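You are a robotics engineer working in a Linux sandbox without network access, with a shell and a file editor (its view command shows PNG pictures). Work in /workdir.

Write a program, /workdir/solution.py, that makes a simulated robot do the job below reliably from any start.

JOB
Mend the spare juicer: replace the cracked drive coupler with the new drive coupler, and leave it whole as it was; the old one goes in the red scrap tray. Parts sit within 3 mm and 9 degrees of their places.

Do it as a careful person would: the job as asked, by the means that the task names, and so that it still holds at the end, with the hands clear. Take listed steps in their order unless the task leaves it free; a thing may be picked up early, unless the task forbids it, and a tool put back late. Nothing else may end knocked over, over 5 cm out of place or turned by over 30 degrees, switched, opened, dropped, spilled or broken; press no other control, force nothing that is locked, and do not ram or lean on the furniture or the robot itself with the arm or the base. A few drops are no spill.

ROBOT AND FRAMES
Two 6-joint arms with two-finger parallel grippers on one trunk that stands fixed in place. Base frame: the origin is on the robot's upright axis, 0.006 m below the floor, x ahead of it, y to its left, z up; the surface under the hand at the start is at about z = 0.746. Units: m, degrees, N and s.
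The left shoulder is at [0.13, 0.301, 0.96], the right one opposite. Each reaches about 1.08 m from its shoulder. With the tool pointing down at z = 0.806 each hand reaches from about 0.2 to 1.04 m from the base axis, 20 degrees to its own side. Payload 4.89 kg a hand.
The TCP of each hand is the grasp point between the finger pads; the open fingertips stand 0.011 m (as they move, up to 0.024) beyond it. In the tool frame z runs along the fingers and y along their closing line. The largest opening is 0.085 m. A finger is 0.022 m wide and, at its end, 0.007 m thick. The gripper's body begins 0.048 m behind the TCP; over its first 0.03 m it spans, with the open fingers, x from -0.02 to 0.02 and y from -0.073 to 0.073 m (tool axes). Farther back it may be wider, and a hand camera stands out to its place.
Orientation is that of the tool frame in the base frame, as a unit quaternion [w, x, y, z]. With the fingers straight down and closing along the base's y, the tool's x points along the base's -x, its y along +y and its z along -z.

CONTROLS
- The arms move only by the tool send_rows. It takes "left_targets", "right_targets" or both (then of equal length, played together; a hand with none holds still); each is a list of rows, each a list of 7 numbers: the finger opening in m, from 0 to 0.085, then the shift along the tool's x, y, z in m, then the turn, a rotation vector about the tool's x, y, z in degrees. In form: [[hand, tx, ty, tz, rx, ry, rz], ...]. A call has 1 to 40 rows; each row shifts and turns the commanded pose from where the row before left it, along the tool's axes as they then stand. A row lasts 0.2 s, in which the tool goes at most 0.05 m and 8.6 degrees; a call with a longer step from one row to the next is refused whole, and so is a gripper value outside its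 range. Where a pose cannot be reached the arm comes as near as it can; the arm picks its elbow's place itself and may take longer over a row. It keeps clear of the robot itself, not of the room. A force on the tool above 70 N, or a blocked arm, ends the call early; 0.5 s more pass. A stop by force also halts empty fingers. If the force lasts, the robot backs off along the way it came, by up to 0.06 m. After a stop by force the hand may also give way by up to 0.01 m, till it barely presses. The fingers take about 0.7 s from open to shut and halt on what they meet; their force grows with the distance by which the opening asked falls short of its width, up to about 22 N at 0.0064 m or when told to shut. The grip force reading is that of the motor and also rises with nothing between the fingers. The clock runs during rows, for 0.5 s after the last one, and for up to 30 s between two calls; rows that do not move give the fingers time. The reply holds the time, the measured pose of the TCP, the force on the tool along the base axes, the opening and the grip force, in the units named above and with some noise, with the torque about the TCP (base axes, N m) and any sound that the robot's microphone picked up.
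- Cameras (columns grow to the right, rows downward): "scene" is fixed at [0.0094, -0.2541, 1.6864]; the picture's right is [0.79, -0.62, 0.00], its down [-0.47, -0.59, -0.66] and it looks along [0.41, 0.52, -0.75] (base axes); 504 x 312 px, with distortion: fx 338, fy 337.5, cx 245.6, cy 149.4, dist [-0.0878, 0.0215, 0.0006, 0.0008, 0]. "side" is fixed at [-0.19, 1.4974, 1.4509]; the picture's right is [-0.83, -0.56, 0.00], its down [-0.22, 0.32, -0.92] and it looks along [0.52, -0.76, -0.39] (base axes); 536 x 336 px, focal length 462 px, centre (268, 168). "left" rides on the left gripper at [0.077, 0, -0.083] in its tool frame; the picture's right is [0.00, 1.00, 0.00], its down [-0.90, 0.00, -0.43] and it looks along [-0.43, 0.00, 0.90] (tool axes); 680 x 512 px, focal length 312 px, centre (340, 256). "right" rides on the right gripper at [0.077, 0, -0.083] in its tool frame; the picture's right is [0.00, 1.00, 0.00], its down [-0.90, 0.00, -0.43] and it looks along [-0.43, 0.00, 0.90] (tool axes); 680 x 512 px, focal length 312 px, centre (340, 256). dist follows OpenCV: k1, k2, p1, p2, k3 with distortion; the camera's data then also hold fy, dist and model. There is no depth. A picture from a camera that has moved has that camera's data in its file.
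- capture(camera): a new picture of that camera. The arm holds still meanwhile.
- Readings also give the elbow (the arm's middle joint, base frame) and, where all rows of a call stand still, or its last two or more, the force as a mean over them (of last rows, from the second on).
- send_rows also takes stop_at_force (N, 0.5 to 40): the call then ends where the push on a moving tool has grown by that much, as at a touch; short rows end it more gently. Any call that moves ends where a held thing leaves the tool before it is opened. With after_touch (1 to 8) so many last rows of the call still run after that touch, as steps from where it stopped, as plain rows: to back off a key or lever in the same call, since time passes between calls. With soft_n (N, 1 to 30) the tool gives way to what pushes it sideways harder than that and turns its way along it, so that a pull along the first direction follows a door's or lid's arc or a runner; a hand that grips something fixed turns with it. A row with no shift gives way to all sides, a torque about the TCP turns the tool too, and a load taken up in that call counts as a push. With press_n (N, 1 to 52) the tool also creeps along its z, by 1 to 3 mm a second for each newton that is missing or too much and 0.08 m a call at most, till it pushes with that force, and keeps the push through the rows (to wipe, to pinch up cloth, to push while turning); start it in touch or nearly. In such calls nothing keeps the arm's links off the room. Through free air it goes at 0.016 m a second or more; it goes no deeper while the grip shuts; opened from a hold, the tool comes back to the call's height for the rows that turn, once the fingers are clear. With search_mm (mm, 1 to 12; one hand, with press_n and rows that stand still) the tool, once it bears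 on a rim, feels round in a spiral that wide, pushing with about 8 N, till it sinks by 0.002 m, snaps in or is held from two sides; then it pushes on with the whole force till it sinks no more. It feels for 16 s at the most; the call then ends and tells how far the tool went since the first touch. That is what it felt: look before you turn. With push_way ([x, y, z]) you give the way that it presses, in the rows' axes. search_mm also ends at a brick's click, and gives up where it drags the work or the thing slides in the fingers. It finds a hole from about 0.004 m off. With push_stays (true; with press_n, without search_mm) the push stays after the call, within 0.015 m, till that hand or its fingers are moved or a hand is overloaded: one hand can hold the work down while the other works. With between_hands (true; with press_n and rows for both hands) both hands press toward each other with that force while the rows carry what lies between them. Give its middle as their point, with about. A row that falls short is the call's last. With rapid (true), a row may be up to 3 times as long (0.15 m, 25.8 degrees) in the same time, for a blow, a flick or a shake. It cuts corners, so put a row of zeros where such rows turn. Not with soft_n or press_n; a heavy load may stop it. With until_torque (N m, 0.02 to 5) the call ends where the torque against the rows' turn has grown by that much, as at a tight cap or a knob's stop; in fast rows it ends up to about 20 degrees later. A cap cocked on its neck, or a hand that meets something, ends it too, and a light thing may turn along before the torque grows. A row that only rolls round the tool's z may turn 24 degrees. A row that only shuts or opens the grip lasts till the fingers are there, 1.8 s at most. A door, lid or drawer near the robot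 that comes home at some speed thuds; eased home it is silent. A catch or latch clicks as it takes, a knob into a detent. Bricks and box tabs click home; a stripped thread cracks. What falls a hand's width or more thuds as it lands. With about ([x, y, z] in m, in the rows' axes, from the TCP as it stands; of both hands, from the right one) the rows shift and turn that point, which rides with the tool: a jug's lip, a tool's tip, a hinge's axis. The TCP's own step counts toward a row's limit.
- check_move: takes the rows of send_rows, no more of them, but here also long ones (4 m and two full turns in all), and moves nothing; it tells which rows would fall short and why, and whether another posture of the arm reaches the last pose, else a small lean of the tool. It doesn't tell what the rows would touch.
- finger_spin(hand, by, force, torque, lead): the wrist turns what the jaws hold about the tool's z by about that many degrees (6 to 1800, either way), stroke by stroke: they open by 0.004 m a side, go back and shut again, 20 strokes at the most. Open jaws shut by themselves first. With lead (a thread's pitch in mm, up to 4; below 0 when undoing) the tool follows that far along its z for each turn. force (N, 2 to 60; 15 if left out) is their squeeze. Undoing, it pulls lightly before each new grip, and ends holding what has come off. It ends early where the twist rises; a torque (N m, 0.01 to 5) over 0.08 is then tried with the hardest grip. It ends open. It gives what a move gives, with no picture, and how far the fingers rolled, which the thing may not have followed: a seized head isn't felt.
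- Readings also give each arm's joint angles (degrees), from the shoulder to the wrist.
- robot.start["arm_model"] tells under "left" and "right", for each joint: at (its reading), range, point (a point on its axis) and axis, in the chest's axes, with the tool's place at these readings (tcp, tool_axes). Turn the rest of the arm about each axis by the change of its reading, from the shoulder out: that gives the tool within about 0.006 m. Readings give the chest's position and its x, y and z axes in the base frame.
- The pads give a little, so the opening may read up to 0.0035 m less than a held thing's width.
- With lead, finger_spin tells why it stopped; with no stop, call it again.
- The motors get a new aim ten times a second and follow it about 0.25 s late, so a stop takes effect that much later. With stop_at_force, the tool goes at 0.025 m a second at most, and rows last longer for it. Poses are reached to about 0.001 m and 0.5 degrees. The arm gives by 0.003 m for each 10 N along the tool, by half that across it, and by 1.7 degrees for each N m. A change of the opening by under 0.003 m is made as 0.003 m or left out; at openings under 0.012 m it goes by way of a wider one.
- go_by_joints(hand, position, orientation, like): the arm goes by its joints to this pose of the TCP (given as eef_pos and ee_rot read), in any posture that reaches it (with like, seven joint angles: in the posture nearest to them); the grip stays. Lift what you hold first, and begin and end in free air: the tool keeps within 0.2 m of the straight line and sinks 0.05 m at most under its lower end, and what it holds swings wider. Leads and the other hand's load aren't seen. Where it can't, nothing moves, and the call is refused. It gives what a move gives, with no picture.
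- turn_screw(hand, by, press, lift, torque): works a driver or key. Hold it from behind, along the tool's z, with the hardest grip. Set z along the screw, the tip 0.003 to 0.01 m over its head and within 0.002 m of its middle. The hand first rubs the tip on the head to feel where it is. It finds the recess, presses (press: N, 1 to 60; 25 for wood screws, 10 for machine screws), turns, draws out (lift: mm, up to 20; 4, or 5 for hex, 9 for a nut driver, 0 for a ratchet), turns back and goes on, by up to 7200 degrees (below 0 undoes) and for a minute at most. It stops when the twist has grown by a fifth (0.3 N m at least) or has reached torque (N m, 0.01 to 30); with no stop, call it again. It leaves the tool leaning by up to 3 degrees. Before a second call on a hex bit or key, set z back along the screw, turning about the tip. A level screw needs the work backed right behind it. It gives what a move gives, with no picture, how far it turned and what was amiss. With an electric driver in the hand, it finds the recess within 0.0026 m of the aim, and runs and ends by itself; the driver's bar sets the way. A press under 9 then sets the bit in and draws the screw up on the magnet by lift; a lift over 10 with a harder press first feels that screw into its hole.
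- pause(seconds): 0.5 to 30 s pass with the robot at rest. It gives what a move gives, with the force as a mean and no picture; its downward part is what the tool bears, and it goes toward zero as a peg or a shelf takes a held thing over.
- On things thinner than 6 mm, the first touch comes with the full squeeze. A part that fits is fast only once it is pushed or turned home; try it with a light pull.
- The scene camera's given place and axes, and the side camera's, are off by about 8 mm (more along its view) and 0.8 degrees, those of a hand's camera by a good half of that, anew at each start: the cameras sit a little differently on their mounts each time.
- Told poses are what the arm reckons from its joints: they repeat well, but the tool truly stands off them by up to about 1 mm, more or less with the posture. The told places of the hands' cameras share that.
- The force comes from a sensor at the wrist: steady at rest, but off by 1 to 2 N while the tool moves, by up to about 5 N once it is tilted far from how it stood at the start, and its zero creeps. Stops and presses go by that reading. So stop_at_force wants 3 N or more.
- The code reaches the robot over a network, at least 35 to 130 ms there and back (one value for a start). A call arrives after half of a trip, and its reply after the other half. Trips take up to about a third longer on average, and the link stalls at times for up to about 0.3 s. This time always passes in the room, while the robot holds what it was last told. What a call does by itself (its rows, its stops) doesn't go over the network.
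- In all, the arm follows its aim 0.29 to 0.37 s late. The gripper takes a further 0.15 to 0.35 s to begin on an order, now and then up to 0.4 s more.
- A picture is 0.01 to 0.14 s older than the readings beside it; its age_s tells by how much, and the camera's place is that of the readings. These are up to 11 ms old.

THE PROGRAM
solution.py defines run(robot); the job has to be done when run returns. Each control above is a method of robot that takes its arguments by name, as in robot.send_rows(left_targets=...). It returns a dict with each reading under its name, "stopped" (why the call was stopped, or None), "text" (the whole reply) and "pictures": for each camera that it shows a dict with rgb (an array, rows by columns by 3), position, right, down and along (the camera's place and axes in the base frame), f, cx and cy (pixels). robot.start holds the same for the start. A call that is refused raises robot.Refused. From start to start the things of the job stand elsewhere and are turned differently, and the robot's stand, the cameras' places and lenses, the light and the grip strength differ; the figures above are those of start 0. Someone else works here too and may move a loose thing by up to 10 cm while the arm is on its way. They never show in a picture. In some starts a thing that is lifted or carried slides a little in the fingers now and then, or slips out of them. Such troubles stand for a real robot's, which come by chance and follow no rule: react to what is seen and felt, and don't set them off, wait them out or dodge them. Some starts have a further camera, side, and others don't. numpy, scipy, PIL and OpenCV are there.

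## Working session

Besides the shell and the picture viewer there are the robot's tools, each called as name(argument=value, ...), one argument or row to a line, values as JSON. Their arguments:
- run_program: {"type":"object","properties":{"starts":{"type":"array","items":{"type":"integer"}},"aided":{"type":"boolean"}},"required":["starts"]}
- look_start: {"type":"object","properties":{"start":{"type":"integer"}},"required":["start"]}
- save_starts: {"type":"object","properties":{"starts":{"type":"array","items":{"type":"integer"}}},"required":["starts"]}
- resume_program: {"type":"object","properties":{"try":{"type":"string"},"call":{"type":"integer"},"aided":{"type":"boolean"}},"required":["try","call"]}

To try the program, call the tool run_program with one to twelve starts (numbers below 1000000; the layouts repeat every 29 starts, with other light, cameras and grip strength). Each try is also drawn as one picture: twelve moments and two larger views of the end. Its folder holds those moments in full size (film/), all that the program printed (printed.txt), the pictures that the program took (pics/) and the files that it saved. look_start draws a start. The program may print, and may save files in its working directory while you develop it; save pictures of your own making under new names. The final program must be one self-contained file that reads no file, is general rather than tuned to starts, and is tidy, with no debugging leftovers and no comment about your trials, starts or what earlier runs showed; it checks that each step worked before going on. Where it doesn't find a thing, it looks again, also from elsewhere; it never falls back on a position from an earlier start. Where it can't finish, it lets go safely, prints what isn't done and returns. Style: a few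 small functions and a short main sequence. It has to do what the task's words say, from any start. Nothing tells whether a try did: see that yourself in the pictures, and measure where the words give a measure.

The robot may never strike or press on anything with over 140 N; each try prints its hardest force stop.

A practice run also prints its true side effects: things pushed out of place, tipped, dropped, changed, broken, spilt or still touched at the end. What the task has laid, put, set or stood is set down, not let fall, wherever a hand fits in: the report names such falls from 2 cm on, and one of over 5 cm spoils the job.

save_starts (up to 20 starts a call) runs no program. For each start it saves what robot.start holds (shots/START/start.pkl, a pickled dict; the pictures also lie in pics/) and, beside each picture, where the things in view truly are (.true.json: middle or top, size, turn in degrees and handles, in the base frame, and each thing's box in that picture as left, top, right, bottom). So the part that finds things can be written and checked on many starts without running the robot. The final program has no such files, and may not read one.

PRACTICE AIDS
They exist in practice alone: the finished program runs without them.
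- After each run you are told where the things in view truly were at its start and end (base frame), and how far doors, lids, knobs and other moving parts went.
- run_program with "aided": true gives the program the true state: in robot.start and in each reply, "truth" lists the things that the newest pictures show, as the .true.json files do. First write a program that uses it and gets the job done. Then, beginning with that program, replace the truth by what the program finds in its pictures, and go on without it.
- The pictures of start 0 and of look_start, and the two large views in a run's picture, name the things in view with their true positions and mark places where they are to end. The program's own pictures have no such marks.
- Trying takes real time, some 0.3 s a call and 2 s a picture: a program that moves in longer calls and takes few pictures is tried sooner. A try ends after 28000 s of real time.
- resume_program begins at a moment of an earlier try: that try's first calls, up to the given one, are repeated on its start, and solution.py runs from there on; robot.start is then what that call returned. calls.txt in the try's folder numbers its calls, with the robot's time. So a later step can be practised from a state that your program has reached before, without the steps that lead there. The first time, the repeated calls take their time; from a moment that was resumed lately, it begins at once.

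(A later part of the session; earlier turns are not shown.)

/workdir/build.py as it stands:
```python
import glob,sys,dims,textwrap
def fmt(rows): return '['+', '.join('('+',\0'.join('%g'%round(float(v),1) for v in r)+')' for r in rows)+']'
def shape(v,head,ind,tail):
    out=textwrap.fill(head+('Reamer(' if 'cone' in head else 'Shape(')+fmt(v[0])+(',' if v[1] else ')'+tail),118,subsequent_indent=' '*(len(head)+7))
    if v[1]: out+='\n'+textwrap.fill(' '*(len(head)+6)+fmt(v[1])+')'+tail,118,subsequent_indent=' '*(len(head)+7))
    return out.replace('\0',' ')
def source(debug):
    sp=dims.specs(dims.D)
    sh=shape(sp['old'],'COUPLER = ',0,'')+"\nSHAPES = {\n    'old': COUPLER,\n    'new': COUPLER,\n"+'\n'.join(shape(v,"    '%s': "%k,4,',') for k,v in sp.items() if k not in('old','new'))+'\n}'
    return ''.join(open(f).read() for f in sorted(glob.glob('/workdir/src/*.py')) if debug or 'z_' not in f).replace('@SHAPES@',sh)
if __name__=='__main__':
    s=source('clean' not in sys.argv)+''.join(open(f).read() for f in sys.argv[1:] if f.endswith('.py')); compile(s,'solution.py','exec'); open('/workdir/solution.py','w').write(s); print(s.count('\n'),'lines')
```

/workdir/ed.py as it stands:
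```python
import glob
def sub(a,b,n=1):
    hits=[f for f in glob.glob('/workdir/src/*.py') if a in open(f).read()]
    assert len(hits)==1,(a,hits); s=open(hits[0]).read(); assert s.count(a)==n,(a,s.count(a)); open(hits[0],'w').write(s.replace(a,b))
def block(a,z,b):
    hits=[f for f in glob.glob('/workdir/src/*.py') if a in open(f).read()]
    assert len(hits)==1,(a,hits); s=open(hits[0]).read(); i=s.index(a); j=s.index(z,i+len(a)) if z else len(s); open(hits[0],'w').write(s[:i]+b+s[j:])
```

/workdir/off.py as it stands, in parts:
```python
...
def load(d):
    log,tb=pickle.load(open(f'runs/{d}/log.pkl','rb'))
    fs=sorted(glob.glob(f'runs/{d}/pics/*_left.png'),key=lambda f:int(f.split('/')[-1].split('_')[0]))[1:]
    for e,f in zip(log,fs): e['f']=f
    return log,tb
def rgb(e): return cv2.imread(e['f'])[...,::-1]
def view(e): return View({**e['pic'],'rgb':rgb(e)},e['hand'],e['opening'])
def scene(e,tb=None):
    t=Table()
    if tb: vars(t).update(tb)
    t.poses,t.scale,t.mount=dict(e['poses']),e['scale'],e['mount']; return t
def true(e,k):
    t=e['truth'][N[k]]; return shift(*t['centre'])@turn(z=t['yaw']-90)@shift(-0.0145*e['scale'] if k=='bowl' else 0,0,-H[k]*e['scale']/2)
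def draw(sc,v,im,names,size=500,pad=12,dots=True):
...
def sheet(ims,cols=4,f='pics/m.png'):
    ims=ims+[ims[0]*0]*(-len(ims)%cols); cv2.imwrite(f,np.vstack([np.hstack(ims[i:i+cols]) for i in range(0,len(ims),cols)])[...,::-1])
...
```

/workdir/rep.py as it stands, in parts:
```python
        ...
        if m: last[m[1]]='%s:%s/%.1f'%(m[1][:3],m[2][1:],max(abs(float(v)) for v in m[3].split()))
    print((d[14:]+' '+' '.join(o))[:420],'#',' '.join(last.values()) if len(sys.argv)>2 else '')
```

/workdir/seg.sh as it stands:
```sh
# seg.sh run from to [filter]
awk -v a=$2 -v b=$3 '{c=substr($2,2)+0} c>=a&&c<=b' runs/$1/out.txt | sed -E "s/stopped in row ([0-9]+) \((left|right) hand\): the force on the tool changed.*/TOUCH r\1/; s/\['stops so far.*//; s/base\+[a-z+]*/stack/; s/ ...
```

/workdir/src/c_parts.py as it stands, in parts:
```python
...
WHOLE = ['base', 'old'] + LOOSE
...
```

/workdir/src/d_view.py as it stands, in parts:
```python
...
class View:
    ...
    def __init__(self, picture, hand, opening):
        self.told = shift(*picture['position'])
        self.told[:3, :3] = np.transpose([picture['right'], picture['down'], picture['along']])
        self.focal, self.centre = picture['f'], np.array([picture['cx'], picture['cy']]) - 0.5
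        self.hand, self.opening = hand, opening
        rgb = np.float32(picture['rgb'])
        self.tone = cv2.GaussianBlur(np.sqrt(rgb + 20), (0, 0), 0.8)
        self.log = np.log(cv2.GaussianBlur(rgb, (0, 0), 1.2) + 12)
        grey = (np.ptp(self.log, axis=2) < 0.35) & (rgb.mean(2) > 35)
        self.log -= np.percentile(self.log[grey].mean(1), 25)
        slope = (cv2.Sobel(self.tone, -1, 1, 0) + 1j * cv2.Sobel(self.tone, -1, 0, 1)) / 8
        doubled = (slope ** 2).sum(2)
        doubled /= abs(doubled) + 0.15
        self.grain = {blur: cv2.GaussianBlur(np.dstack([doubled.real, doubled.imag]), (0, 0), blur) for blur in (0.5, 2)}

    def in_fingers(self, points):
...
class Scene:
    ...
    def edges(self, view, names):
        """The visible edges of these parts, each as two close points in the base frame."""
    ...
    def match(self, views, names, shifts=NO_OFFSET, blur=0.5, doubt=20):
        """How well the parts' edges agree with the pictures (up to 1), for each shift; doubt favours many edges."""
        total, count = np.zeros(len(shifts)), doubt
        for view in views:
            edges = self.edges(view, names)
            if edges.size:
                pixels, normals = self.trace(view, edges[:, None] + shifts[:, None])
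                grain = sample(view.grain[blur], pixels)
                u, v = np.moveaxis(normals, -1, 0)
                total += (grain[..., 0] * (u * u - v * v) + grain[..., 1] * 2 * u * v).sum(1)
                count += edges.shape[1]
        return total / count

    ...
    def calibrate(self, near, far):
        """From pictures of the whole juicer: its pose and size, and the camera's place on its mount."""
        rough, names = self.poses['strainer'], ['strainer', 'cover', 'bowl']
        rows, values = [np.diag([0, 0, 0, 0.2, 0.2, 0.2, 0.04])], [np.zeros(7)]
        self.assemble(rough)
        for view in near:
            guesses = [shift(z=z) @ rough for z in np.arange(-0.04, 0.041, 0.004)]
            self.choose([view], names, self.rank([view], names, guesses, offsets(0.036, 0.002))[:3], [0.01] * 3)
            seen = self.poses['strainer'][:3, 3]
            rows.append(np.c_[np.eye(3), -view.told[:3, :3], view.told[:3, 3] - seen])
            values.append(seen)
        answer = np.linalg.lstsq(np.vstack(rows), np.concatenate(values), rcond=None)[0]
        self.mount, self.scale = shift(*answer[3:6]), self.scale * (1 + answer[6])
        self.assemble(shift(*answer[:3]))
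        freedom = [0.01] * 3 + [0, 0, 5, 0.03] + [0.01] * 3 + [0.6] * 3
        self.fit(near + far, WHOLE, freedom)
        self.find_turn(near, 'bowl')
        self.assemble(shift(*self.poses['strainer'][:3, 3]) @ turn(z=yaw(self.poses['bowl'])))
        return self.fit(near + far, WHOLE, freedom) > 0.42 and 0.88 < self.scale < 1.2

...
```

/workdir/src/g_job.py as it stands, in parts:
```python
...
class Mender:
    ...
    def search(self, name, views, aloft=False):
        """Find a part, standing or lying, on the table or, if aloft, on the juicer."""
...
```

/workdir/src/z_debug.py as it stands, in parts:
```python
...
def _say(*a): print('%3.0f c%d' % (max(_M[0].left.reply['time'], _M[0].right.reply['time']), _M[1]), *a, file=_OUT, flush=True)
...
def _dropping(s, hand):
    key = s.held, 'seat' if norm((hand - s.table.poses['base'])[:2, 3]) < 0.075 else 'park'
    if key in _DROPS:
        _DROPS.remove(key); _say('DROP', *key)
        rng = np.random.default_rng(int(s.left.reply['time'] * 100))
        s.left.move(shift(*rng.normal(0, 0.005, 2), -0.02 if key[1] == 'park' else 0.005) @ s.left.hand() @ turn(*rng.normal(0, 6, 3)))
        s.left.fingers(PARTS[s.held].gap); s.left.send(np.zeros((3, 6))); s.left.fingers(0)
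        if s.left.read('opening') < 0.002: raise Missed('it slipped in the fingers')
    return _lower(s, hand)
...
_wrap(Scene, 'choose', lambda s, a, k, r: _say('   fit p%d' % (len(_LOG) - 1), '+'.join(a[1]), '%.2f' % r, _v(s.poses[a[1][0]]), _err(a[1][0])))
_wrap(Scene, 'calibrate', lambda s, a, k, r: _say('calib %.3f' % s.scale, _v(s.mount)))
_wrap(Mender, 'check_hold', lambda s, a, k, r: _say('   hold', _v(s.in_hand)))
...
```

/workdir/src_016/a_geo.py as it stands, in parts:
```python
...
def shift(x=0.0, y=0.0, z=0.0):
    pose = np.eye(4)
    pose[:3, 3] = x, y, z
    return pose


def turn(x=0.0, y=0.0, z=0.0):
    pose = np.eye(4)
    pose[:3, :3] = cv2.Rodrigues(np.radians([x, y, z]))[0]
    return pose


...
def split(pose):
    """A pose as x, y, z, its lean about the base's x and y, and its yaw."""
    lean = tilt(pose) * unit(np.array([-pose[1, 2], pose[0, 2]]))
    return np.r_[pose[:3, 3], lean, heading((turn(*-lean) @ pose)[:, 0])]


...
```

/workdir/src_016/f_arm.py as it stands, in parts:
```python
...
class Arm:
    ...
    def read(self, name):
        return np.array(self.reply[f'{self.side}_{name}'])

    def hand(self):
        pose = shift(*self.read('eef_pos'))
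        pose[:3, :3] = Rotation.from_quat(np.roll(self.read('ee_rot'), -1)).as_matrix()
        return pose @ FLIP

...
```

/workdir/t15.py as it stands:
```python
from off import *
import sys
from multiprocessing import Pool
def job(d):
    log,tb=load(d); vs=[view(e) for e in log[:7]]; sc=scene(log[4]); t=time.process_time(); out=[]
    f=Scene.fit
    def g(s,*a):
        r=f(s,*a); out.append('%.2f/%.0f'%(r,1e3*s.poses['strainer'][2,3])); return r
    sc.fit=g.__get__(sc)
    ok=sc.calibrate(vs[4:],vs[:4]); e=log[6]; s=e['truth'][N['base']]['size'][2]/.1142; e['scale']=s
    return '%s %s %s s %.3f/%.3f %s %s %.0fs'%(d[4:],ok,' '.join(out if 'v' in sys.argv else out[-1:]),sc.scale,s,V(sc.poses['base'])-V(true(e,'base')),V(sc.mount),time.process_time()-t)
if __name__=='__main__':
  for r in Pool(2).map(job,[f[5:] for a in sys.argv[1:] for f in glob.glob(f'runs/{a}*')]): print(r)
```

```bash
cd /workdir && cat > e9.py <<'E'
from ed import *
sub('''        self.grain = {blur: cv2.GaussianBlur(np.dstack([doubled.real, doubled.imag]), (0, 0), blur) for blur in (0.5, 2)}
''','''        glare = ndimage.binary_erosion(rgb.min(2) > 240)
        grain = np.dstack([doubled.real, doubled.imag, np.float32(1 - glare / 2)])
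        self.grain = {blur: cv2.GaussianBlur(grain, (0, 0), blur) for blur in (0.5, 2)}
''')
sub("count += edges.shape[1]","count += grain[..., 2].sum(1)")
sub("> 0.42 and 0.88","> 0.38 and 0.88")
sub("shift(*rng.normal(0, 0.005, 2), -0.02 if key[1] == 'park' else 0.005) @ s.left.hand() @ turn(*rng.normal(0, 6, 3))","shift(*rng.normal(0, 0.0015, 2), -0.028 if key[1] == 'park' else 0.005) @ s.left.hand() @ turn(*rng.normal(0, 2, 3))")
sub("_say('calib %.3f' % s.scale,","_say('calib %.3f' % s.scale, s.match(a[0] + a[1], WHOLE) * 100,")
E
python3 e9.py; python3 build.py; python3 t15.py 017_start18
python3 - <<'E'
s=open('/workdir/rep.py').read()
s=s.replace("    print((d[14:]","""    low={}
    for l,n in zip(L,L[1:]):
        m=re.search(r'fit p\\d+ (\\w+)\\S* (\\S+) ',l)
        if m and ('rec' in n or 'hold' in n): k=m[1][:3]+('H' if 'hold' in n else ''); low[k]=min(low.get(k,1),float(m[2]))
        if 'calib' in l: low['cal']=float(l.split('[')[1].split(']')[0])/100
    if 'low' in sys.argv: last={k:'%s%d'%(k,100*v) for k,v in sorted(low.items())}
    print((d[14:]""")
open('/workdir/rep.py','w').write(s)
E
python3 rep.py 016 low | cut -d'#' -f2
```

```text
1065 lines
start18 True 0.52/869 s 1.041/1.033 [ 0.43 -0.37  0.92  0.    0.    0.12] [ 3.92 -2.11 -0.17  0.21 -0.45  0.53] 30sTraceback (most recent call last):
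  File "/workdir/rep.py", line 26, in <module>
    if 'calib' in l: low['cal']=float(l.split('[')[1].split(']')[0])/100
                                ~~~~~^^^^^^^^^^^^^^^^^^^^^^^^^^^^^^^
ValueError: could not convert string to float: '-0.9 -7.4  5.1  0.1  0.3  0. '
```

run_program(
  starts=[18,1052,1020,1065,1043,1034,1061,1051,1046],
  aided=true,
)

```text
start 18: the program ran to its end; ended at 473 s after 191 calls; force stops 0; side effects: none; picture: runs/023_start18/film.png
truly, at the start (base frame, m): spare juicer middle [0.768, 0.09, 0.79], turned -134.0 degrees; new drive coupler middle [0.889, 0.241, 0.764], turned 104.0 degrees; juicer bowl middle [0.758, 0.101, 0.856], turned -134.0 degrees; pulp strainer middle [0.768, 0.09, 0.885], turned -134.0 degrees; reamer cone middle [0.768, 0.09, 0.902], turned -134.0 degrees; juicer cover middle [0.768, 0.09, 0.924], turned -134.0 degrees; scrap tray top [0.511, -0.091, 0.735], turned -122.0 degrees; red scrap tray middle [0.511, -0.091, 0.747], turned -122.0 degrees
truly, at the end (base frame, m): spare juicer middle [0.768, 0.09, 0.79], turned -134.0 degrees; new drive coupler middle [0.769, 0.09, 0.861], turned 137.0 degrees; juicer bowl middle [0.757, 0.102, 0.856], turned -133.0 degrees; pulp strainer middle [0.768, 0.092, 0.885], turned -129.0 degrees; reamer cone middle [0.769, 0.09, 0.902], turned -134.0 degrees; juicer cover middle [0.768, 0.091, 0.924], turned -135.0 degrees; cracked drive coupler middle [0.512, -0.094, 0.768], turned -133.0 degrees; scrap tray top [0.511, -0.091, 0.735], turned -122.0 degrees
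The juicer is mended.

start 1052: the program ran to its end; ended at 511 s after 203 calls; force stops 0; side effects: none; picture: runs/023_start1052/film.png
truly, at the start (base frame, m): spare juicer middle [0.397, 0.191, 0.802], turned -93.0 degrees; new drive coupler middle [0.443, 0.318, 0.776], turned -134.0 degrees; juicer bowl middle [0.382, 0.191, 0.867], turned -93.0 degrees; pulp strainer middle [0.397, 0.191, 0.896], turned -93.0 degrees; reamer cone middle [0.397, 0.191, 0.912], turned -93.0 degrees; juicer cover middle [0.397, 0.191, 0.934], turned -93.0 degrees; scrap tray top [0.313, -0.127, 0.748], turned -96.0 degrees; spare juicer leaflet middle [0.742, 0.381, 0.879], turned -85.0 degrees; red scrap tray middle [0.313, -0.127, 0.759], turned -96.0 degrees
truly, at the end (base frame, m): spare juicer middle [0.397, 0.191, 0.802], turned -93.0 degrees; new drive coupler middle [0.397, 0.19, 0.872], turned -94.0 degrees; juicer bowl middle [0.382, 0.192, 0.867], turned -92.0 degrees; pulp strainer middle [0.397, 0.192, 0.896], turned -91.0 degrees; reamer cone middle [0.397, 0.19, 0.912], turned -93.0 degrees; juicer cover middle [0.396, 0.192, 0.934], turned -94.0 degrees; cracked drive coupler middle [0.314, -0.13, 0.78], turned -94.0 degrees; scrap tray top [0.313, -0.127, 0.748], turned -96.0 degrees
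new coupler: the fingers did not get it; trying again
The juicer is mended.

start 1020: the program ran to its end; ended at 512 s after 195 calls; force stops 0; side effects: none; picture: runs/023_start1020/film.png
truly, at the start (base frame, m): spare juicer middle [0.717, 0.182, 0.796], turned -83.0 degrees; new drive coupler middle [0.494, 0.221, 0.769], turned 87.0 degrees; juicer bowl middle [0.701, 0.18, 0.866], turned -83.0 degrees; pulp strainer middle [0.717, 0.182, 0.897], turned -83.0 degrees; reamer cone middle [0.717, 0.182, 0.914], turned -83.0 degrees; juicer cover middle [0.717, 0.182, 0.938], turned -83.0 degrees; scrap tray top [0.454, -0.182, 0.738], turned -97.0 degrees; red scrap tray middle [0.454, -0.182, 0.749], turned -97.0 degrees
truly, at the end (base frame, m): spare juicer middle [0.717, 0.182, 0.796], turned -83.0 degrees; new drive coupler middle [0.717, 0.181, 0.871], turned 97.0 degrees; juicer bowl middle [0.701, 0.18, 0.866], turned -84.0 degrees; pulp strainer middle [0.718, 0.181, 0.897], turned -83.0 degrees; reamer cone middle [0.717, 0.182, 0.914], turned -84.0 degrees; juicer cover middle [0.719, 0.18, 0.938], turned -83.0 degrees; cracked drive coupler middle [0.454, -0.185, 0.773], turned -83.0 degrees; scrap tray top [0.455, -0.183, 0.738], turned -97.0 degrees; spare juicer leaflet middle [0.968, 0.402, 0.875], turned -98.0 degrees
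cracked coupler: stopped in row 3 (right hand): the held thing left the tool; the commanded pose is now the measured one; trying again
The juicer is mended.

start 1065: the program ran to its end; ended at 488 s after 190 calls; force stops 0; side effects: none; picture: runs/023_start1065/film.png
truly, at the start (base frame, m): spare juicer middle [0.615, 0.228, 0.796], turned -80.0 degrees; new drive coupler middle [0.453, 0.16, 0.77], turned 73.0 degrees; juicer bowl middle [0.6, 0.225, 0.863], turned -80.0 degrees; pulp strainer middle [0.615, 0.228, 0.892], turned -80.0 degrees; reamer cone middle [0.615, 0.228, 0.909], turned -80.0 degrees; juicer cover middle [0.615, 0.228, 0.932], turned -80.0 degrees; scrap tray top [0.379, -0.234, 0.741], turned -99.0 degrees; red scrap tray middle [0.379, -0.234, 0.752], turned -99.0 degrees
truly, at the end (base frame, m): spare juicer middle [0.615, 0.228, 0.796], turned -80.0 degrees; new drive coupler middle [0.616, 0.227, 0.868], turned 100.0 degrees; juicer bowl middle [0.601, 0.225, 0.863], turned -79.0 degrees; pulp strainer middle [0.616, 0.228, 0.892], turned -80.0 degrees; reamer cone middle [0.615, 0.227, 0.909], turned -81.0 degrees; juicer cover middle [0.615, 0.228, 0.932], turned -81.0 degrees; cracked drive coupler middle [0.379, -0.238, 0.774], turned -80.0 degrees; scrap tray top [0.379, -0.235, 0.741], turned -99.0 degrees; spare juicer leaflet middle [0.909, 0.398, 0.873], turned -91.0 degrees
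The juicer is mended.

start 1043: the program ran to its end; ended at 486 s after 195 calls; force stops 0; side effects: none; picture: runs/023_start1043/film.png
truly, at the start (base frame, m): spare juicer middle [0.759, 0.17, 0.811], turned -149.0 degrees; new drive coupler middle [0.811, 0.325, 0.784], turned -30.0 degrees; juicer bowl middle [0.751, 0.183, 0.879], turned -149.0 degrees; pulp strainer middle [0.759, 0.17, 0.909], turned -149.0 degrees; reamer cone middle [0.759, 0.17, 0.925], turned -149.0 degrees; juicer cover middle [0.759, 0.17, 0.948], turned -149.0 degrees; scrap tray top [0.49, -0.138, 0.753], turned -125.0 degrees; red scrap tray middle [0.49, -0.138, 0.764], turned -125.0 degrees
truly, at the end (base frame, m): spare juicer middle [0.759, 0.17, 0.811], turned -149.0 degrees; new drive coupler middle [0.76, 0.17, 0.884], turned -58.0 degrees; juicer bowl middle [0.751, 0.183, 0.879], turned -150.0 degrees; pulp strainer middle [0.758, 0.169, 0.909], turned -148.0 degrees; reamer cone middle [0.76, 0.17, 0.926], turned -147.0 degrees; juicer cover middle [0.759, 0.169, 0.948], turned -148.0 degrees; cracked drive coupler middle [0.49, -0.14, 0.787], turned -149.0 degrees; scrap tray top [0.49, -0.138, 0.753], turned -125.0 degrees; spare juicer leaflet middle [1.108, 0.151, 0.88], turned -112.0 degrees
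The juicer is mended.

start 1034: the program ran to its end; ended at 486 s after 190 calls; force stops 0; side effects: none; picture: runs/023_start1034/film.png
truly, at the start (base frame, m): spare juicer middle [0.535, 0.198, 0.81], turned -109.0 degrees; new drive coupler middle [0.546, 0.464, 0.782], turned 30.0 degrees; juicer bowl middle [0.52, 0.204, 0.88], turned -109.0 degrees; pulp strainer middle [0.535, 0.198, 0.91], turned -109.0 degrees; reamer cone middle [0.535, 0.198, 0.928], turned -109.0 degrees; juicer cover middle [0.535, 0.198, 0.952], turned -109.0 degrees; scrap tray top [0.485, -0.195, 0.751], turned -82.0 degrees
truly, at the end (base frame, m): spare juicer middle [0.535, 0.199, 0.81], turned -109.0 degrees; new drive coupler middle [0.535, 0.199, 0.885], turned 72.0 degrees; juicer bowl middle [0.519, 0.205, 0.88], turned -108.0 degrees; pulp strainer middle [0.534, 0.199, 0.91], turned -108.0 degrees; reamer cone middle [0.535, 0.199, 0.928], turned -108.0 degrees; juicer cover middle [0.534, 0.2, 0.952], turned -108.0 degrees; cracked drive coupler middle [0.484, -0.197, 0.786], turned -109.0 degrees; scrap tray top [0.485, -0.195, 0.751], turned -82.0 degrees; spare juicer leaflet middle [0.752, 0.494, 0.89], turned -89.0 degrees
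The juicer is mended.

start 1061: the program ran to its end; ended at 644 s after 232 calls; force stops 0; side effects: none; picture: runs/023_start1061/film.png
truly, at the start (base frame, m): spare juicer middle [0.824, 0.077, 0.797], turned -154.0 degrees; new drive coupler middle [0.92, 0.318, 0.772], turned -42.0 degrees; juicer bowl middle [0.817, 0.09, 0.86], turned -154.0 degrees; pulp strainer middle [0.824, 0.077, 0.887], turned -154.0 degrees; reamer cone middle [0.824, 0.077, 0.903], turned -154.0 degrees; juicer cover middle [0.824, 0.077, 0.924], turned -154.0 degrees; scrap tray top [0.489, -0.06, 0.744], turned -134.0 degrees; red scrap tray middle [0.489, -0.06, 0.755], turned -134.0 degrees; juice glass middle [0.711, -0.421, 0.794], turned -134.0 degrees
truly, at the end (base frame, m): spare juicer middle [0.816, 0.007, 0.797], turned -153.0 degrees; new drive coupler middle [0.816, 0.007, 0.864], turned -62.0 degrees; juicer bowl middle [0.809, 0.021, 0.86], turned -153.0 degrees; pulp strainer middle [0.815, 0.008, 0.887], turned -151.0 degrees; reamer cone middle [0.816, 0.008, 0.903], turned -152.0 degrees; juicer cover middle [0.815, 0.008, 0.924], turned -152.0 degrees; cracked drive coupler middle [0.492, -0.062, 0.776], turned -154.0 degrees; scrap tray top [0.489, -0.06, 0.744], turned -134.0 degrees
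cracked coupler: the fingers met something; trying again
cracked coupler: the fingers met something; trying again
cracked coupler: stopped in row 4 (right hand): the held thing left the tool; the commanded pose is now the measured one; trying again
The juicer is mended.

start 1051: the program ran to its end; ended at 565 s after 232 calls; force stops 0; side effects: none; picture: runs/023_start1051/film.png
truly, at the start (base frame, m): spare juicer middle [0.823, 0.129, 0.806], turned 152.0 degrees; new drive coupler middle [0.962, 0.345, 0.779], turned 124.0 degrees; juicer bowl middle [0.83, 0.143, 0.875], turned 152.0 degrees; pulp strainer middle [0.823, 0.129, 0.905], turned 152.0 degrees; reamer cone middle [0.823, 0.129, 0.922], turned 152.0 degrees; juicer cover middle [0.823, 0.129, 0.945], turned 152.0 degrees; scrap tray top [0.492, -0.134, 0.749], turned -129.0 degrees; red scrap tray middle [0.492, -0.134, 0.759], turned -129.0 degrees
truly, at the end (base frame, m): spare juicer middle [0.823, 0.129, 0.806], turned 152.0 degrees; new drive coupler middle [0.823, 0.129, 0.88], turned 152.0 degrees; juicer bowl middle [0.831, 0.144, 0.875], turned 152.0 degrees; pulp strainer middle [0.825, 0.131, 0.905], turned 152.0 degrees; reamer cone middle [0.823, 0.13, 0.922], turned 150.0 degrees; juicer cover middle [0.824, 0.132, 0.945], turned 151.0 degrees; cracked drive coupler middle [0.491, -0.134, 0.783], turned 151.0 degrees; scrap tray top [0.492, -0.135, 0.749], turned -129.0 degrees; spare juicer leaflet middle [1.177, 0.09, 0.872], turned -146.0 degrees
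cover: it did not go in; trying again
cover: it did not stay where it was put; trying again
The juicer is mended.

start 1046: the program ran to its end; ended at 474 s after 186 calls; force stops 1, the hardest at 70 N; side effects: none; picture: runs/023_start1046/film.png
truly, at the start (base frame, m): spare juicer middle [0.592, 0.161, 0.796], turned -91.0 degrees; new drive coupler middle [0.471, 0.312, 0.769], turned -87.0 degrees; juicer bowl middle [0.577, 0.161, 0.864], turned -91.0 degrees; pulp strainer middle [0.592, 0.161, 0.894], turned -91.0 degrees; reamer cone middle [0.592, 0.161, 0.911], turned -91.0 degrees; juicer cover middle [0.592, 0.161, 0.935], turned -91.0 degrees; scrap tray top [0.462, -0.178, 0.738], turned -81.0 degrees; spare juicer leaflet middle [0.665, 0.577, 0.863], turned -93.0 degrees; red scrap tray middle [0.462, -0.178, 0.749], turned -81.0 degrees
truly, at the end (base frame, m): spare juicer middle [0.592, 0.161, 0.796], turned -91.0 degrees; new drive coupler middle [0.592, 0.161, 0.869], turned -91.0 degrees; juicer bowl middle [0.577, 0.161, 0.864], turned -90.0 degrees; pulp strainer middle [0.593, 0.161, 0.894], turned -90.0 degrees; reamer cone middle [0.592, 0.16, 0.911], turned -91.0 degrees; juicer cover middle [0.593, 0.162, 0.935], turned -90.0 degrees; cracked drive coupler middle [0.461, -0.179, 0.773], turned -91.0 degrees; scrap tray top [0.462, -0.178, 0.738], turned -81.0 degrees
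cracked coupler: stopped in row 4 (right hand): the held thing left the tool; the commanded pose is now the measured one; trying again
The juicer is mended.
```

```bash
cd /workdir && python3 rep.py 023 low; ./seg.sh 023_start1061 58 112 'fit|>|TROU|felt| r ' | cut -c1-130
```

```text
18 |new 21.4 -2.0 |bow 12.1 11.7 4.9 |str 4.6 |con 5.1 |cov 5.8 # bas46 bow76 bowH67 cal51 con41 conH44 cov66 covH49 new66 newH54 old67 oldH59 str78 strH77
1020 <rec old c84> |new 23.6 -7.7 |bow 12.9 12.7 5.1 |str 5.1 |con 5.7 |cov 6.3 # bas48 bow73 bowH62 cal56 con51 conH44 cov53 covH49 new75 newH53 old67 oldH60 str79 strH76
1034 |new 23. -2.8 |bow 5. |str 4.8 |con 5.1 |cov 5.2 # bas50 bow70 bowH60 cal53 con43 conH33 cov56 covH36 new71 newH43 old59 oldH53 str78 strH72
1043 |new 22.4 -3.2 |bow 13. 13.1 5.2 |str 5. |con 5.5 |cov 5.4 # bas52 bow72 bowH69 cal56 con53 conH48 cov54 covH37 new74 newH52 old70 oldH57 str80 strH74
1046 <rec old c84> |new c117['stops so far: 1, the hardest at 70 N'] 21.5 -7.0 |bow 5.3 |str 5.3 |con 5.4 |cov 6.1 # bas49 bow74 bowH63 cal54 con50 conH43 cov54 covH50 new74 newH54 old69 oldH57 str77 strH69
1051 |new 22. -13.1 |bow 4.4 |str 4.5 |con 4.9 |cov 0.4 <rec Non c187> |cov 0.2 <rec Non c210> |cov 4.4 # bas50 bow76 bowH63 cal54 con53 conH46 cov56 covH34 new75 newH51 old64 oldH50 str82 strH78
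1052 <rec Non c109> <sea new c115> |new 22. -1.8 |bow 12.8 5.6 |str 5.7 |con 5.9 |cov 6. # bas51 bow73 bowH64 cal61 con53 conH47 cov55 covH47 new9 newH54 old67 oldH59 str82 strH75
1061 <rec Non c85> <rec Non c100> <rec old c119> |new 5. -6.5 |bow 10.6 12.1 5. |str 4.6 |con 5.4 |cov 5.3 # bas6 bow72 bowH64 cal53 con44 conH36 cov54 covH43 new70 newH47 old65 oldH54 str80 strH77
1065 |new 23. -1.5 |bow 12.7 4.9 |str 5. |con 5.5 |cov 6. # bas46 bow70 bowH67 cal50 con43 conH48 cov48 covH45 new73 newH55 old68 oldH50 str76 strH75
c59 > confirm ('strainer',)
c61 fit p19 strainer 0.80 [669.6 -89.2 740.4 -0. 0. 116.3] ERR strainer [-0.4 -0.2 -0.2] yaw -0.7 tilt 0.0/0
c61 > locate ('bowl',)
c64 fit p20 stack 0.49 [823.3 76.9 740.4 -0. 0. 116.3] ERR base [-0.7 -0.1 -0.1] yaw 0.3 tilt 0.0/0
c64 > pick ('bowl',)
c66 felt left [0.6 0.4 0.1]
c70 fit p21 bowl 0.66 [823.9 75.1 912.3 -0.8 0.3 116. ] ERR bowl [0.8 -0.6 -1. ] yaw -0.0 tilt 0.8/1
c70 > park bowl
c72 fit p22 bowl 0.65 [550.1 -269.5 808.9 0. 0.1 115.9] ERR bowl [-0.2 -0.6 -0.3] yaw -0.1 tilt 0.1/0
c73 felt left [0.3 1. 13.6]
c75 > confirm ('bowl',)
c77 fit p23 bowl 0.72 [548.3 -268.1 739.9 -0. 0. 117. ] ERR bowl [-0.2 -0.3 -0.2] yaw -0.0 tilt 0.0/0
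c77 > locate ('old',)
c79 fit p24 stack 0.69 [823.4 77.1 740.4 -0. 0. 116. ] ERR base [-0.6 0.1 -0.1] yaw -0.0 tilt 0.0/0
c79 > pick ('old',)
c79 > steady ('old',)
c81 r 34 [707.6 1.8 954.3 31.8 -48.5 -146.9] F [-0.8 0.1 1.1] o 51.1 0.1 
c82 r 12 [806.7 66. 871.7 31.8 -48.5 -146.9] F [-1.3 -0.1 0.9] o 51.1 0.1 
c83 r 8 [807.7 66.7 862.1 31.8 -48.5 -146.8] F [-0.5 0.6 2.2] o 51.1 0.4 TOUCH r5
c83 felt right [0.3 0.1 13.9]
c84 r 15 [805.8 66.9 861.9 33.1 -50.8 -146.9] F [-6.1 0.2 43.2] o 46.4 10.6 
c85 felt left [-0.7 -1.2 6.2]
c85 > recover None
c88 r 10 [807.6 67.1 862.2 31.5 -48.5 -146.9] F [-1.2 0.6 1.2] o 51.5 0.1 stopped in row 8 (right hand): the held thing left the t
c89 r 4 [807.2 67.4 877.7 31.5 -48.5 -146.9] F [-0.7 0.2 0.6] o 51.5 0.1 
c90 r 10 [708.2 2.5 952. 31.5 -48.5 -146.9] F [-0.7 0.4 0.5] o 51.5 0.1 
c91 r 34 [360. -620.1 1198.6 0.2 -0.1 146.2] F [0.1 0.3 0.3] o 51.5 0.1 
c91 > locate ('old',)
c93 fit p25 old 0.70 [823.1 77. 833.1 -0. 0. 116.5] ERR old [-0.9 -0. 0.5] yaw 0.5 tilt 0.0/0
c93 > pick ('old',)
c93 > steady ('old',)
c95 r 34 [705.2 2. 952.5 31.6 -48.4 -146.8] F [-0.6 0.2 1. ] o 51.5 0.1 
c96 r 3 [708.3 1.7 954.7 31.6 -48.4 -146.8] F [-1.1 0.3 0.8] o 51.5 0.0 
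c97 r 12 [808. 66.3 872.5 31.8 -48.7 -146.9] F [-0.8 0.8 0.8] o 51.5 0.1 
c98 r 9 [807.6 67.1 861.9 31.9 -48.8 -146.9] F [-0.6 0.7 1.9] o 51.5 0.0 TOUCH r6
c98 felt right [0.2 0.5 13.7]
c99 r 15 [805.7 66.9 861.8 33.2 -50.8 -146.9] F [-5.5 0.9 42.7] o 46.8 11.8 
c100 felt left [-0.2 0.5 6.6]
c100 > recover None
c103 r 10 [807.7 66.7 862. 31.9 -49. -147. ] F [-1.1 0.6 1.2] o 51.9 0.1 stopped in row 6 (right hand): the held thing left the to
c104 r 4 [807.6 66.7 877.3 31.8 -49. -147. ] F [-1. 0.5 0.6] o 51.9 0.1 
c105 r 10 [707.6 1.8 951. 31.8 -49.2 -147. ] F [-0.4 0.8 0.8] o 51.9 0.0 
c106 r 34 [361.6 -619.5 1201.7 -0.2 0.2 146.2] F [0.2 0.5 0. ] o 51.9 0.1 
c107 r 3 [359.5 -620. 1199.6 -0.2 0.2 146.2] F [-0.1 0.2 -0.2] o 51.9 0.1 
c107 > locate ('old',)
c109 fit p26 old 0.70 [823.5 77.1 832.9 -0. 0. 117.1] ERR old [-0.5 0.1 0.3] yaw 1.1 tilt 0.0/0
c109 > pick ('old',)
c109 > steady ('old',)
c111 r 34 [706.1 5.3 958.9 32.3 -48.7 -146.7] F [-0.5 0.1 0.8] o 51.9 0.0 
c112 r 3 [707.8 1.6 954.9 31.5 -48.6 -147.2] F [-1. 0.8 1.1] o 51.9 0.0 
```

```bash
cd /workdir && grep -h calib runs/023_*/out.txt; n=$(grep "> seat bowl" runs/023_start1051/out.txt | awk '{print substr($2,2)}'); ./seg.sh 023_start1051 $n 232 'fit|> [spr]e|TROU|felt|hold' | cut -c1-130
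```

```text
 38 c15 calib 1.096 [56.6] [ 5.2 -2.3 -2.6 -0.2  0.1 -0.2]
 40 c16 calib 1.101 [53.1] [ 0.2 -2.6  1.8  0.1 -0.2  0. ]
 39 c16 calib 1.070 [56.9] [-2.2  0.4  2.4  0.2  0.  -0.4]
 38 c15 calib 1.073 [54.3] [-1.3  0.7 -2.3 -0.   0.2 -0. ]
 37 c16 calib 1.079 [54.6] [ 2.3  5.2 -5.8 -0.3 -0.6 -0. ]
 41 c15 calib 1.023 [61.] [ 0.3 -0.   0.9 -0.1  0.1 -0. ]
 41 c17 calib 0.989 [53.8] [-5.8 -0.1 -1.1  0.   0.3  0.2]
 40 c15 calib 1.049 [50.7] [ 3.1 -3.  -5.   0.1  0.5 -0.1]
 37 c15 calib 1.041 [51.4] [ 3.9 -2.  -0.2  0.2 -0.4  0.5]
c127 fit p36 bowl 0.63 [578.9 -329.2 783.1 0.6 1.1 59.4] ERR bowl [-0.5 -0. -0.7] yaw 0.4 tilt 1.2/1
c127 hold [-0.6 -67.9 -54.5 1.1 0.3 0.3]
c127 > seat bowl
c129 fit p37 bowl 0.66 [822. 129.7 924. -0.1 -0.2 61.3] ERR bowl [0.4 -0.5 -0.7] yaw 0.3 tilt 0.2/0
c129 hold [-0.6 -68.1 -55.4 1. 0.2 0.2]
c131 felt left [-0.1 0.3 4.4]
c135 fit p38 bowl 0.76 [822.2 129.4 845.5 -0. 0. 61.3] ERR bowl [-0.3 0.1 -0.2] yaw 0.3 tilt 0.0/0
c137 fit p39 strainer 0.82 [700.8 -149.5 744.8 -0. 0. 62.3] ERR strainer [-0.2 0.5 -0.2] yaw 0.3 tilt 0.0/0
c139 felt left [0.6 -0.3 -0.4]
c142 fit p40 strainer 0.79 [700.7 -150.3 783.6 0.3 -0.2 62.3] ERR strainer [-0.4 -0.4 -0.4] yaw 1.3 tilt 0.4/0
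c142 hold [0.2 -63.6 -46.4 -0.2 -0.8 0.5]
c142 > seat strainer
c145 fit p41 strainer 0.78 [822.2 128.7 925.4 0.2 -0. 61.4] ERR strainer [0.2 -0.4 -0.7] yaw 1.4 tilt 0.2/0
c145 hold [0.1 -63.5 -46.7 -0. -0.8 0.5]
c147 felt left [1.3 -0.1 4.5]
c151 fit p42 strainer 0.82 [823.8 129.2 887.1 -0. 0. 61.4] ERR strainer [-0.2 0.2 0. ] yaw 1.4 tilt 0.0/0
c153 fit p43 cone 0.68 [821.2 301.4 745.9 -0. 0. 55.2] ERR cone [0.2 0.4 1.2] yaw 0.2 tilt 0.0/0
c155 felt left [-0.7 0.1 0.3]
c158 fit p44 cone 0.54 [821. 301. 784.3 1.4 -1.6 54.8] ERR cone [-0.8 -0.8 -0.4] yaw -0.2 tilt 2.1/0
c158 hold [0.1 0.2 -28.2 -0.5 -2.3 -0.2]
c158 > seat cone
c160 fit p45 cone 0.46 [824.6 129.1 937. -1. -0.2 61.2] ERR cone [-0.5 -0.4 -0.7] yaw 0.2 tilt 1.0/2
c160 hold [-0.3 -0.2 -28. -1.1 -1.6 0.4]
c162 felt left [-0.5 -0.4 4.9]
c166 fit p46 cone 0.53 [823.2 128.9 891.2 -0. 0. 60.4] ERR cone [0.2 -1.1 -1.5] yaw 0.4 tilt 0.0/0
c168 fit p47 cover 0.62 [640.6 30.3 744.7 -0. 0. 62.3] ERR cover [-0.4 -0.7 0.2] yaw 0.3 tilt 0.0/0
c170 felt left [0.6 0.4 -0.2]
c173 fit p48 cover 0.47 [640.7 31.8 780.8 1.5 -0. 62.3] ERR cover [-0.3 -0.2 -0.8] yaw 0.3 tilt 1.5/1
c173 hold [0.5 0.8 -85.6 0.7 -1.1 -0.2]
c173 > seat cover
c175 fit p49 cover 0.34 [821.8 122.7 955.6 -0. 0.2 61.3] ERR cover [-3.1 -5.3 -9. ] yaw 0.3 tilt 0.2/1
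c175 hold [-5.4 0.6 -94.1 0.7 -1. -0.2]
c177 felt left [-0.7 0.9 0.4]
c180 fit p50 cover 0.39 [671.3 -28.4 820.1 0.7 0.1 61.8] ERR cover [-1.7 -1.9 -4.5] yaw -0.2 tilt 0.7/4
c180 hold [-2.5 1.5 -89.6 1.1 -1.7 -0.2]
c181 felt left [0.3 -0.9 4.2]
c185 fit p51 cover 0.62 [673.1 -25.3 744.6 -0. 0. 61.3] ERR cover [0.1 -0.3 0. ] yaw -0.7 tilt 0.0/0
c187 fit p52 stack 0.67 [822.7 130.9 745.1 -0. 0. 61. ] ERR base [-0.3 1.9 0.7] yaw -1.0 tilt 0.0/0
c187 > recover None
c192 fit p53 cover 0.63 [673. -25.3 744.9 -0. 0. 61.3] ERR cover [-0. -0.3 0.3] yaw -0.7 tilt 0.0/0
c194 felt left [-0.2 0.1 0.8]
c197 fit p54 cover 0.43 [673.7 -23.6 784. 1.4 -0.6 61.3] ERR cover [0.3 0.5 -0.6] yaw -0.7 tilt 1.5/0
c197 hold [1.6 0.3 -83.6 0.2 -1.5 -0.2]
c197 > seat cover
c199 fit p55 cover 0.34 [822.4 125.7 956.1 0.4 -0.6 60.8] ERR cover [-2. -4.6 -9.5] yaw -0.2 tilt 0.7/1
c199 hold [-3.1 0.2 -92.3 0.1 -2.1 -0.2]
c201 felt left [-0.4 -0.3 0.2]
c205 fit p56 cover 0.38 [668.9 -31.1 816.2 -0.6 0.8 61.2] ERR cover [-2.5 -4.7 -8.4] yaw -0.8 tilt 1.0/4
c205 hold [-4.6 0.1 -91.6 0.2 -1.2 -0.2]
c206 felt left [0.1 -0.7 4.1]
c210 fit p57 cover 0.61 [673.2 -25.3 744.9 -0. 0. 61.1] ERR cover [-0.8 -0.3 0.3] yaw -0.9 tilt 0.0/0
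c210 > recover None
c215 fit p58 cover 0.63 [673.3 -25.2 744.8 -0. 0. 61.1] ERR cover [-0.7 -0.2 0.2] yaw -0.9 tilt 0.0/0
c217 felt left [-0.2 0.1 -0.3]
c220 fit p59 cover 0.41 [672.7 -23.8 780.6 1.7 -0.2 61.1] ERR cover [-0.4 0.1 -1. ] yaw -0.9 tilt 1.7/0
c220 hold [1.1 0.8 -85.3 0.5 -1.6 -0.3]
c220 > seat cover
c222 fit p60 cover 0.36 [821. 128.3 962.4 1. 1.6 61.1] ERR cover [-1.9 -2.3 -4.2] yaw -0.9 tilt 1.9/1
c222 hold [-2.1 2.5 -88.4 2.4 -1.4 -0.3]
c224 felt left [0.2 -0.4 4.4]
c228 fit p61 cover 0.57 [824.7 131.7 907.7 -0. 0. 61. ] ERR cover [0.7 -0.3 1.1] yaw 0.0 tilt 0.0/0
c228 > recover None
```

```bash
cd /workdir && ./seg.sh 023_start1061 112 150 'fit|>|TROU|felt' | cut -c1-110; cat > t28.py <<'E'
from off import *
ims=[]
for d,i in (('023_start1051',49),('023_start1051',60),('023_start1034',10),('023_start1046',10)):
    log,tb=load(d); e=log[i]; sc=scene(e,tb); print(e['held']); sc.poses['cover']=true(e,'cover'); v=view(e)
    ims+=[draw(sc,v,rgb(e),['cover'],480,dots=x) for x in (False,True)]
sheet(ims[::2]+ims[1::2],4)
E
python3 t28.py
```

```text
c114 felt right [0.3 -0.1 13.8]
c116 felt left [0.8 -0.7 1.5]
c119 > recover old
c126 fit p27 old 0.54 [825.2 77.5 979.7 -0.2 -0.1 117.1] ERR old [0.1 -0.4 -0.9] yaw 0.1 tilt 0.3/0
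c126 > scrap old
c130 fit p29 old 0.55 [490.8 -62.8 815.3 0. -0.1 116.2] ERR old [-1.2 0.2 -1.3] yaw 0.2 tilt 0.1/0
c131 felt left [0. -0.2 12.3]
c133 > confirm ('old',)
c135 fit p30 old 0.65 [491.5 -62.7 743.6 -0. 0. 118.2] ERR old [-0.5 -0.7 -1. ] yaw 2.2 tilt 0.0/0
c139 fit p32 base 0.06 [802.8 63. 740.4 -0. 0. 115.3] ERR base [-13.2 56. -0.1] yaw -1.7 tilt 0.0/0
c141 fit p33 base 0.57 [815.4 7.5 740.4 -0. 0. 117.9] ERR base [-0.6 0.5 -0.1] yaw 0.9 tilt 0.0/0
c143 fit p34 base 0.61 [815.5 7.2 740.4 -0. 0. 117.7] ERR base [-0.5 0.2 -0.1] yaw 0.7 tilt 0.0/0
c143 > locate ('new',)
c145 fit p35 new 0.73 [920.4 318. 739.6 0.1 -0.2 137.5] ERR new [0.3 -0. -0.9] yaw -0.5 tilt 0.2/0
c145 > pick ('new',)
c147 felt left [-0.2 -0.4 0.6]
c150 fit p36 new 0.47 [920.3 317.2 778. -0.4 0. 137.5] ERR new [0.3 -0.6 -2.6] yaw -0.5 tilt 0.4/0
c150 > seat new
cover
cover
cover
cover
```

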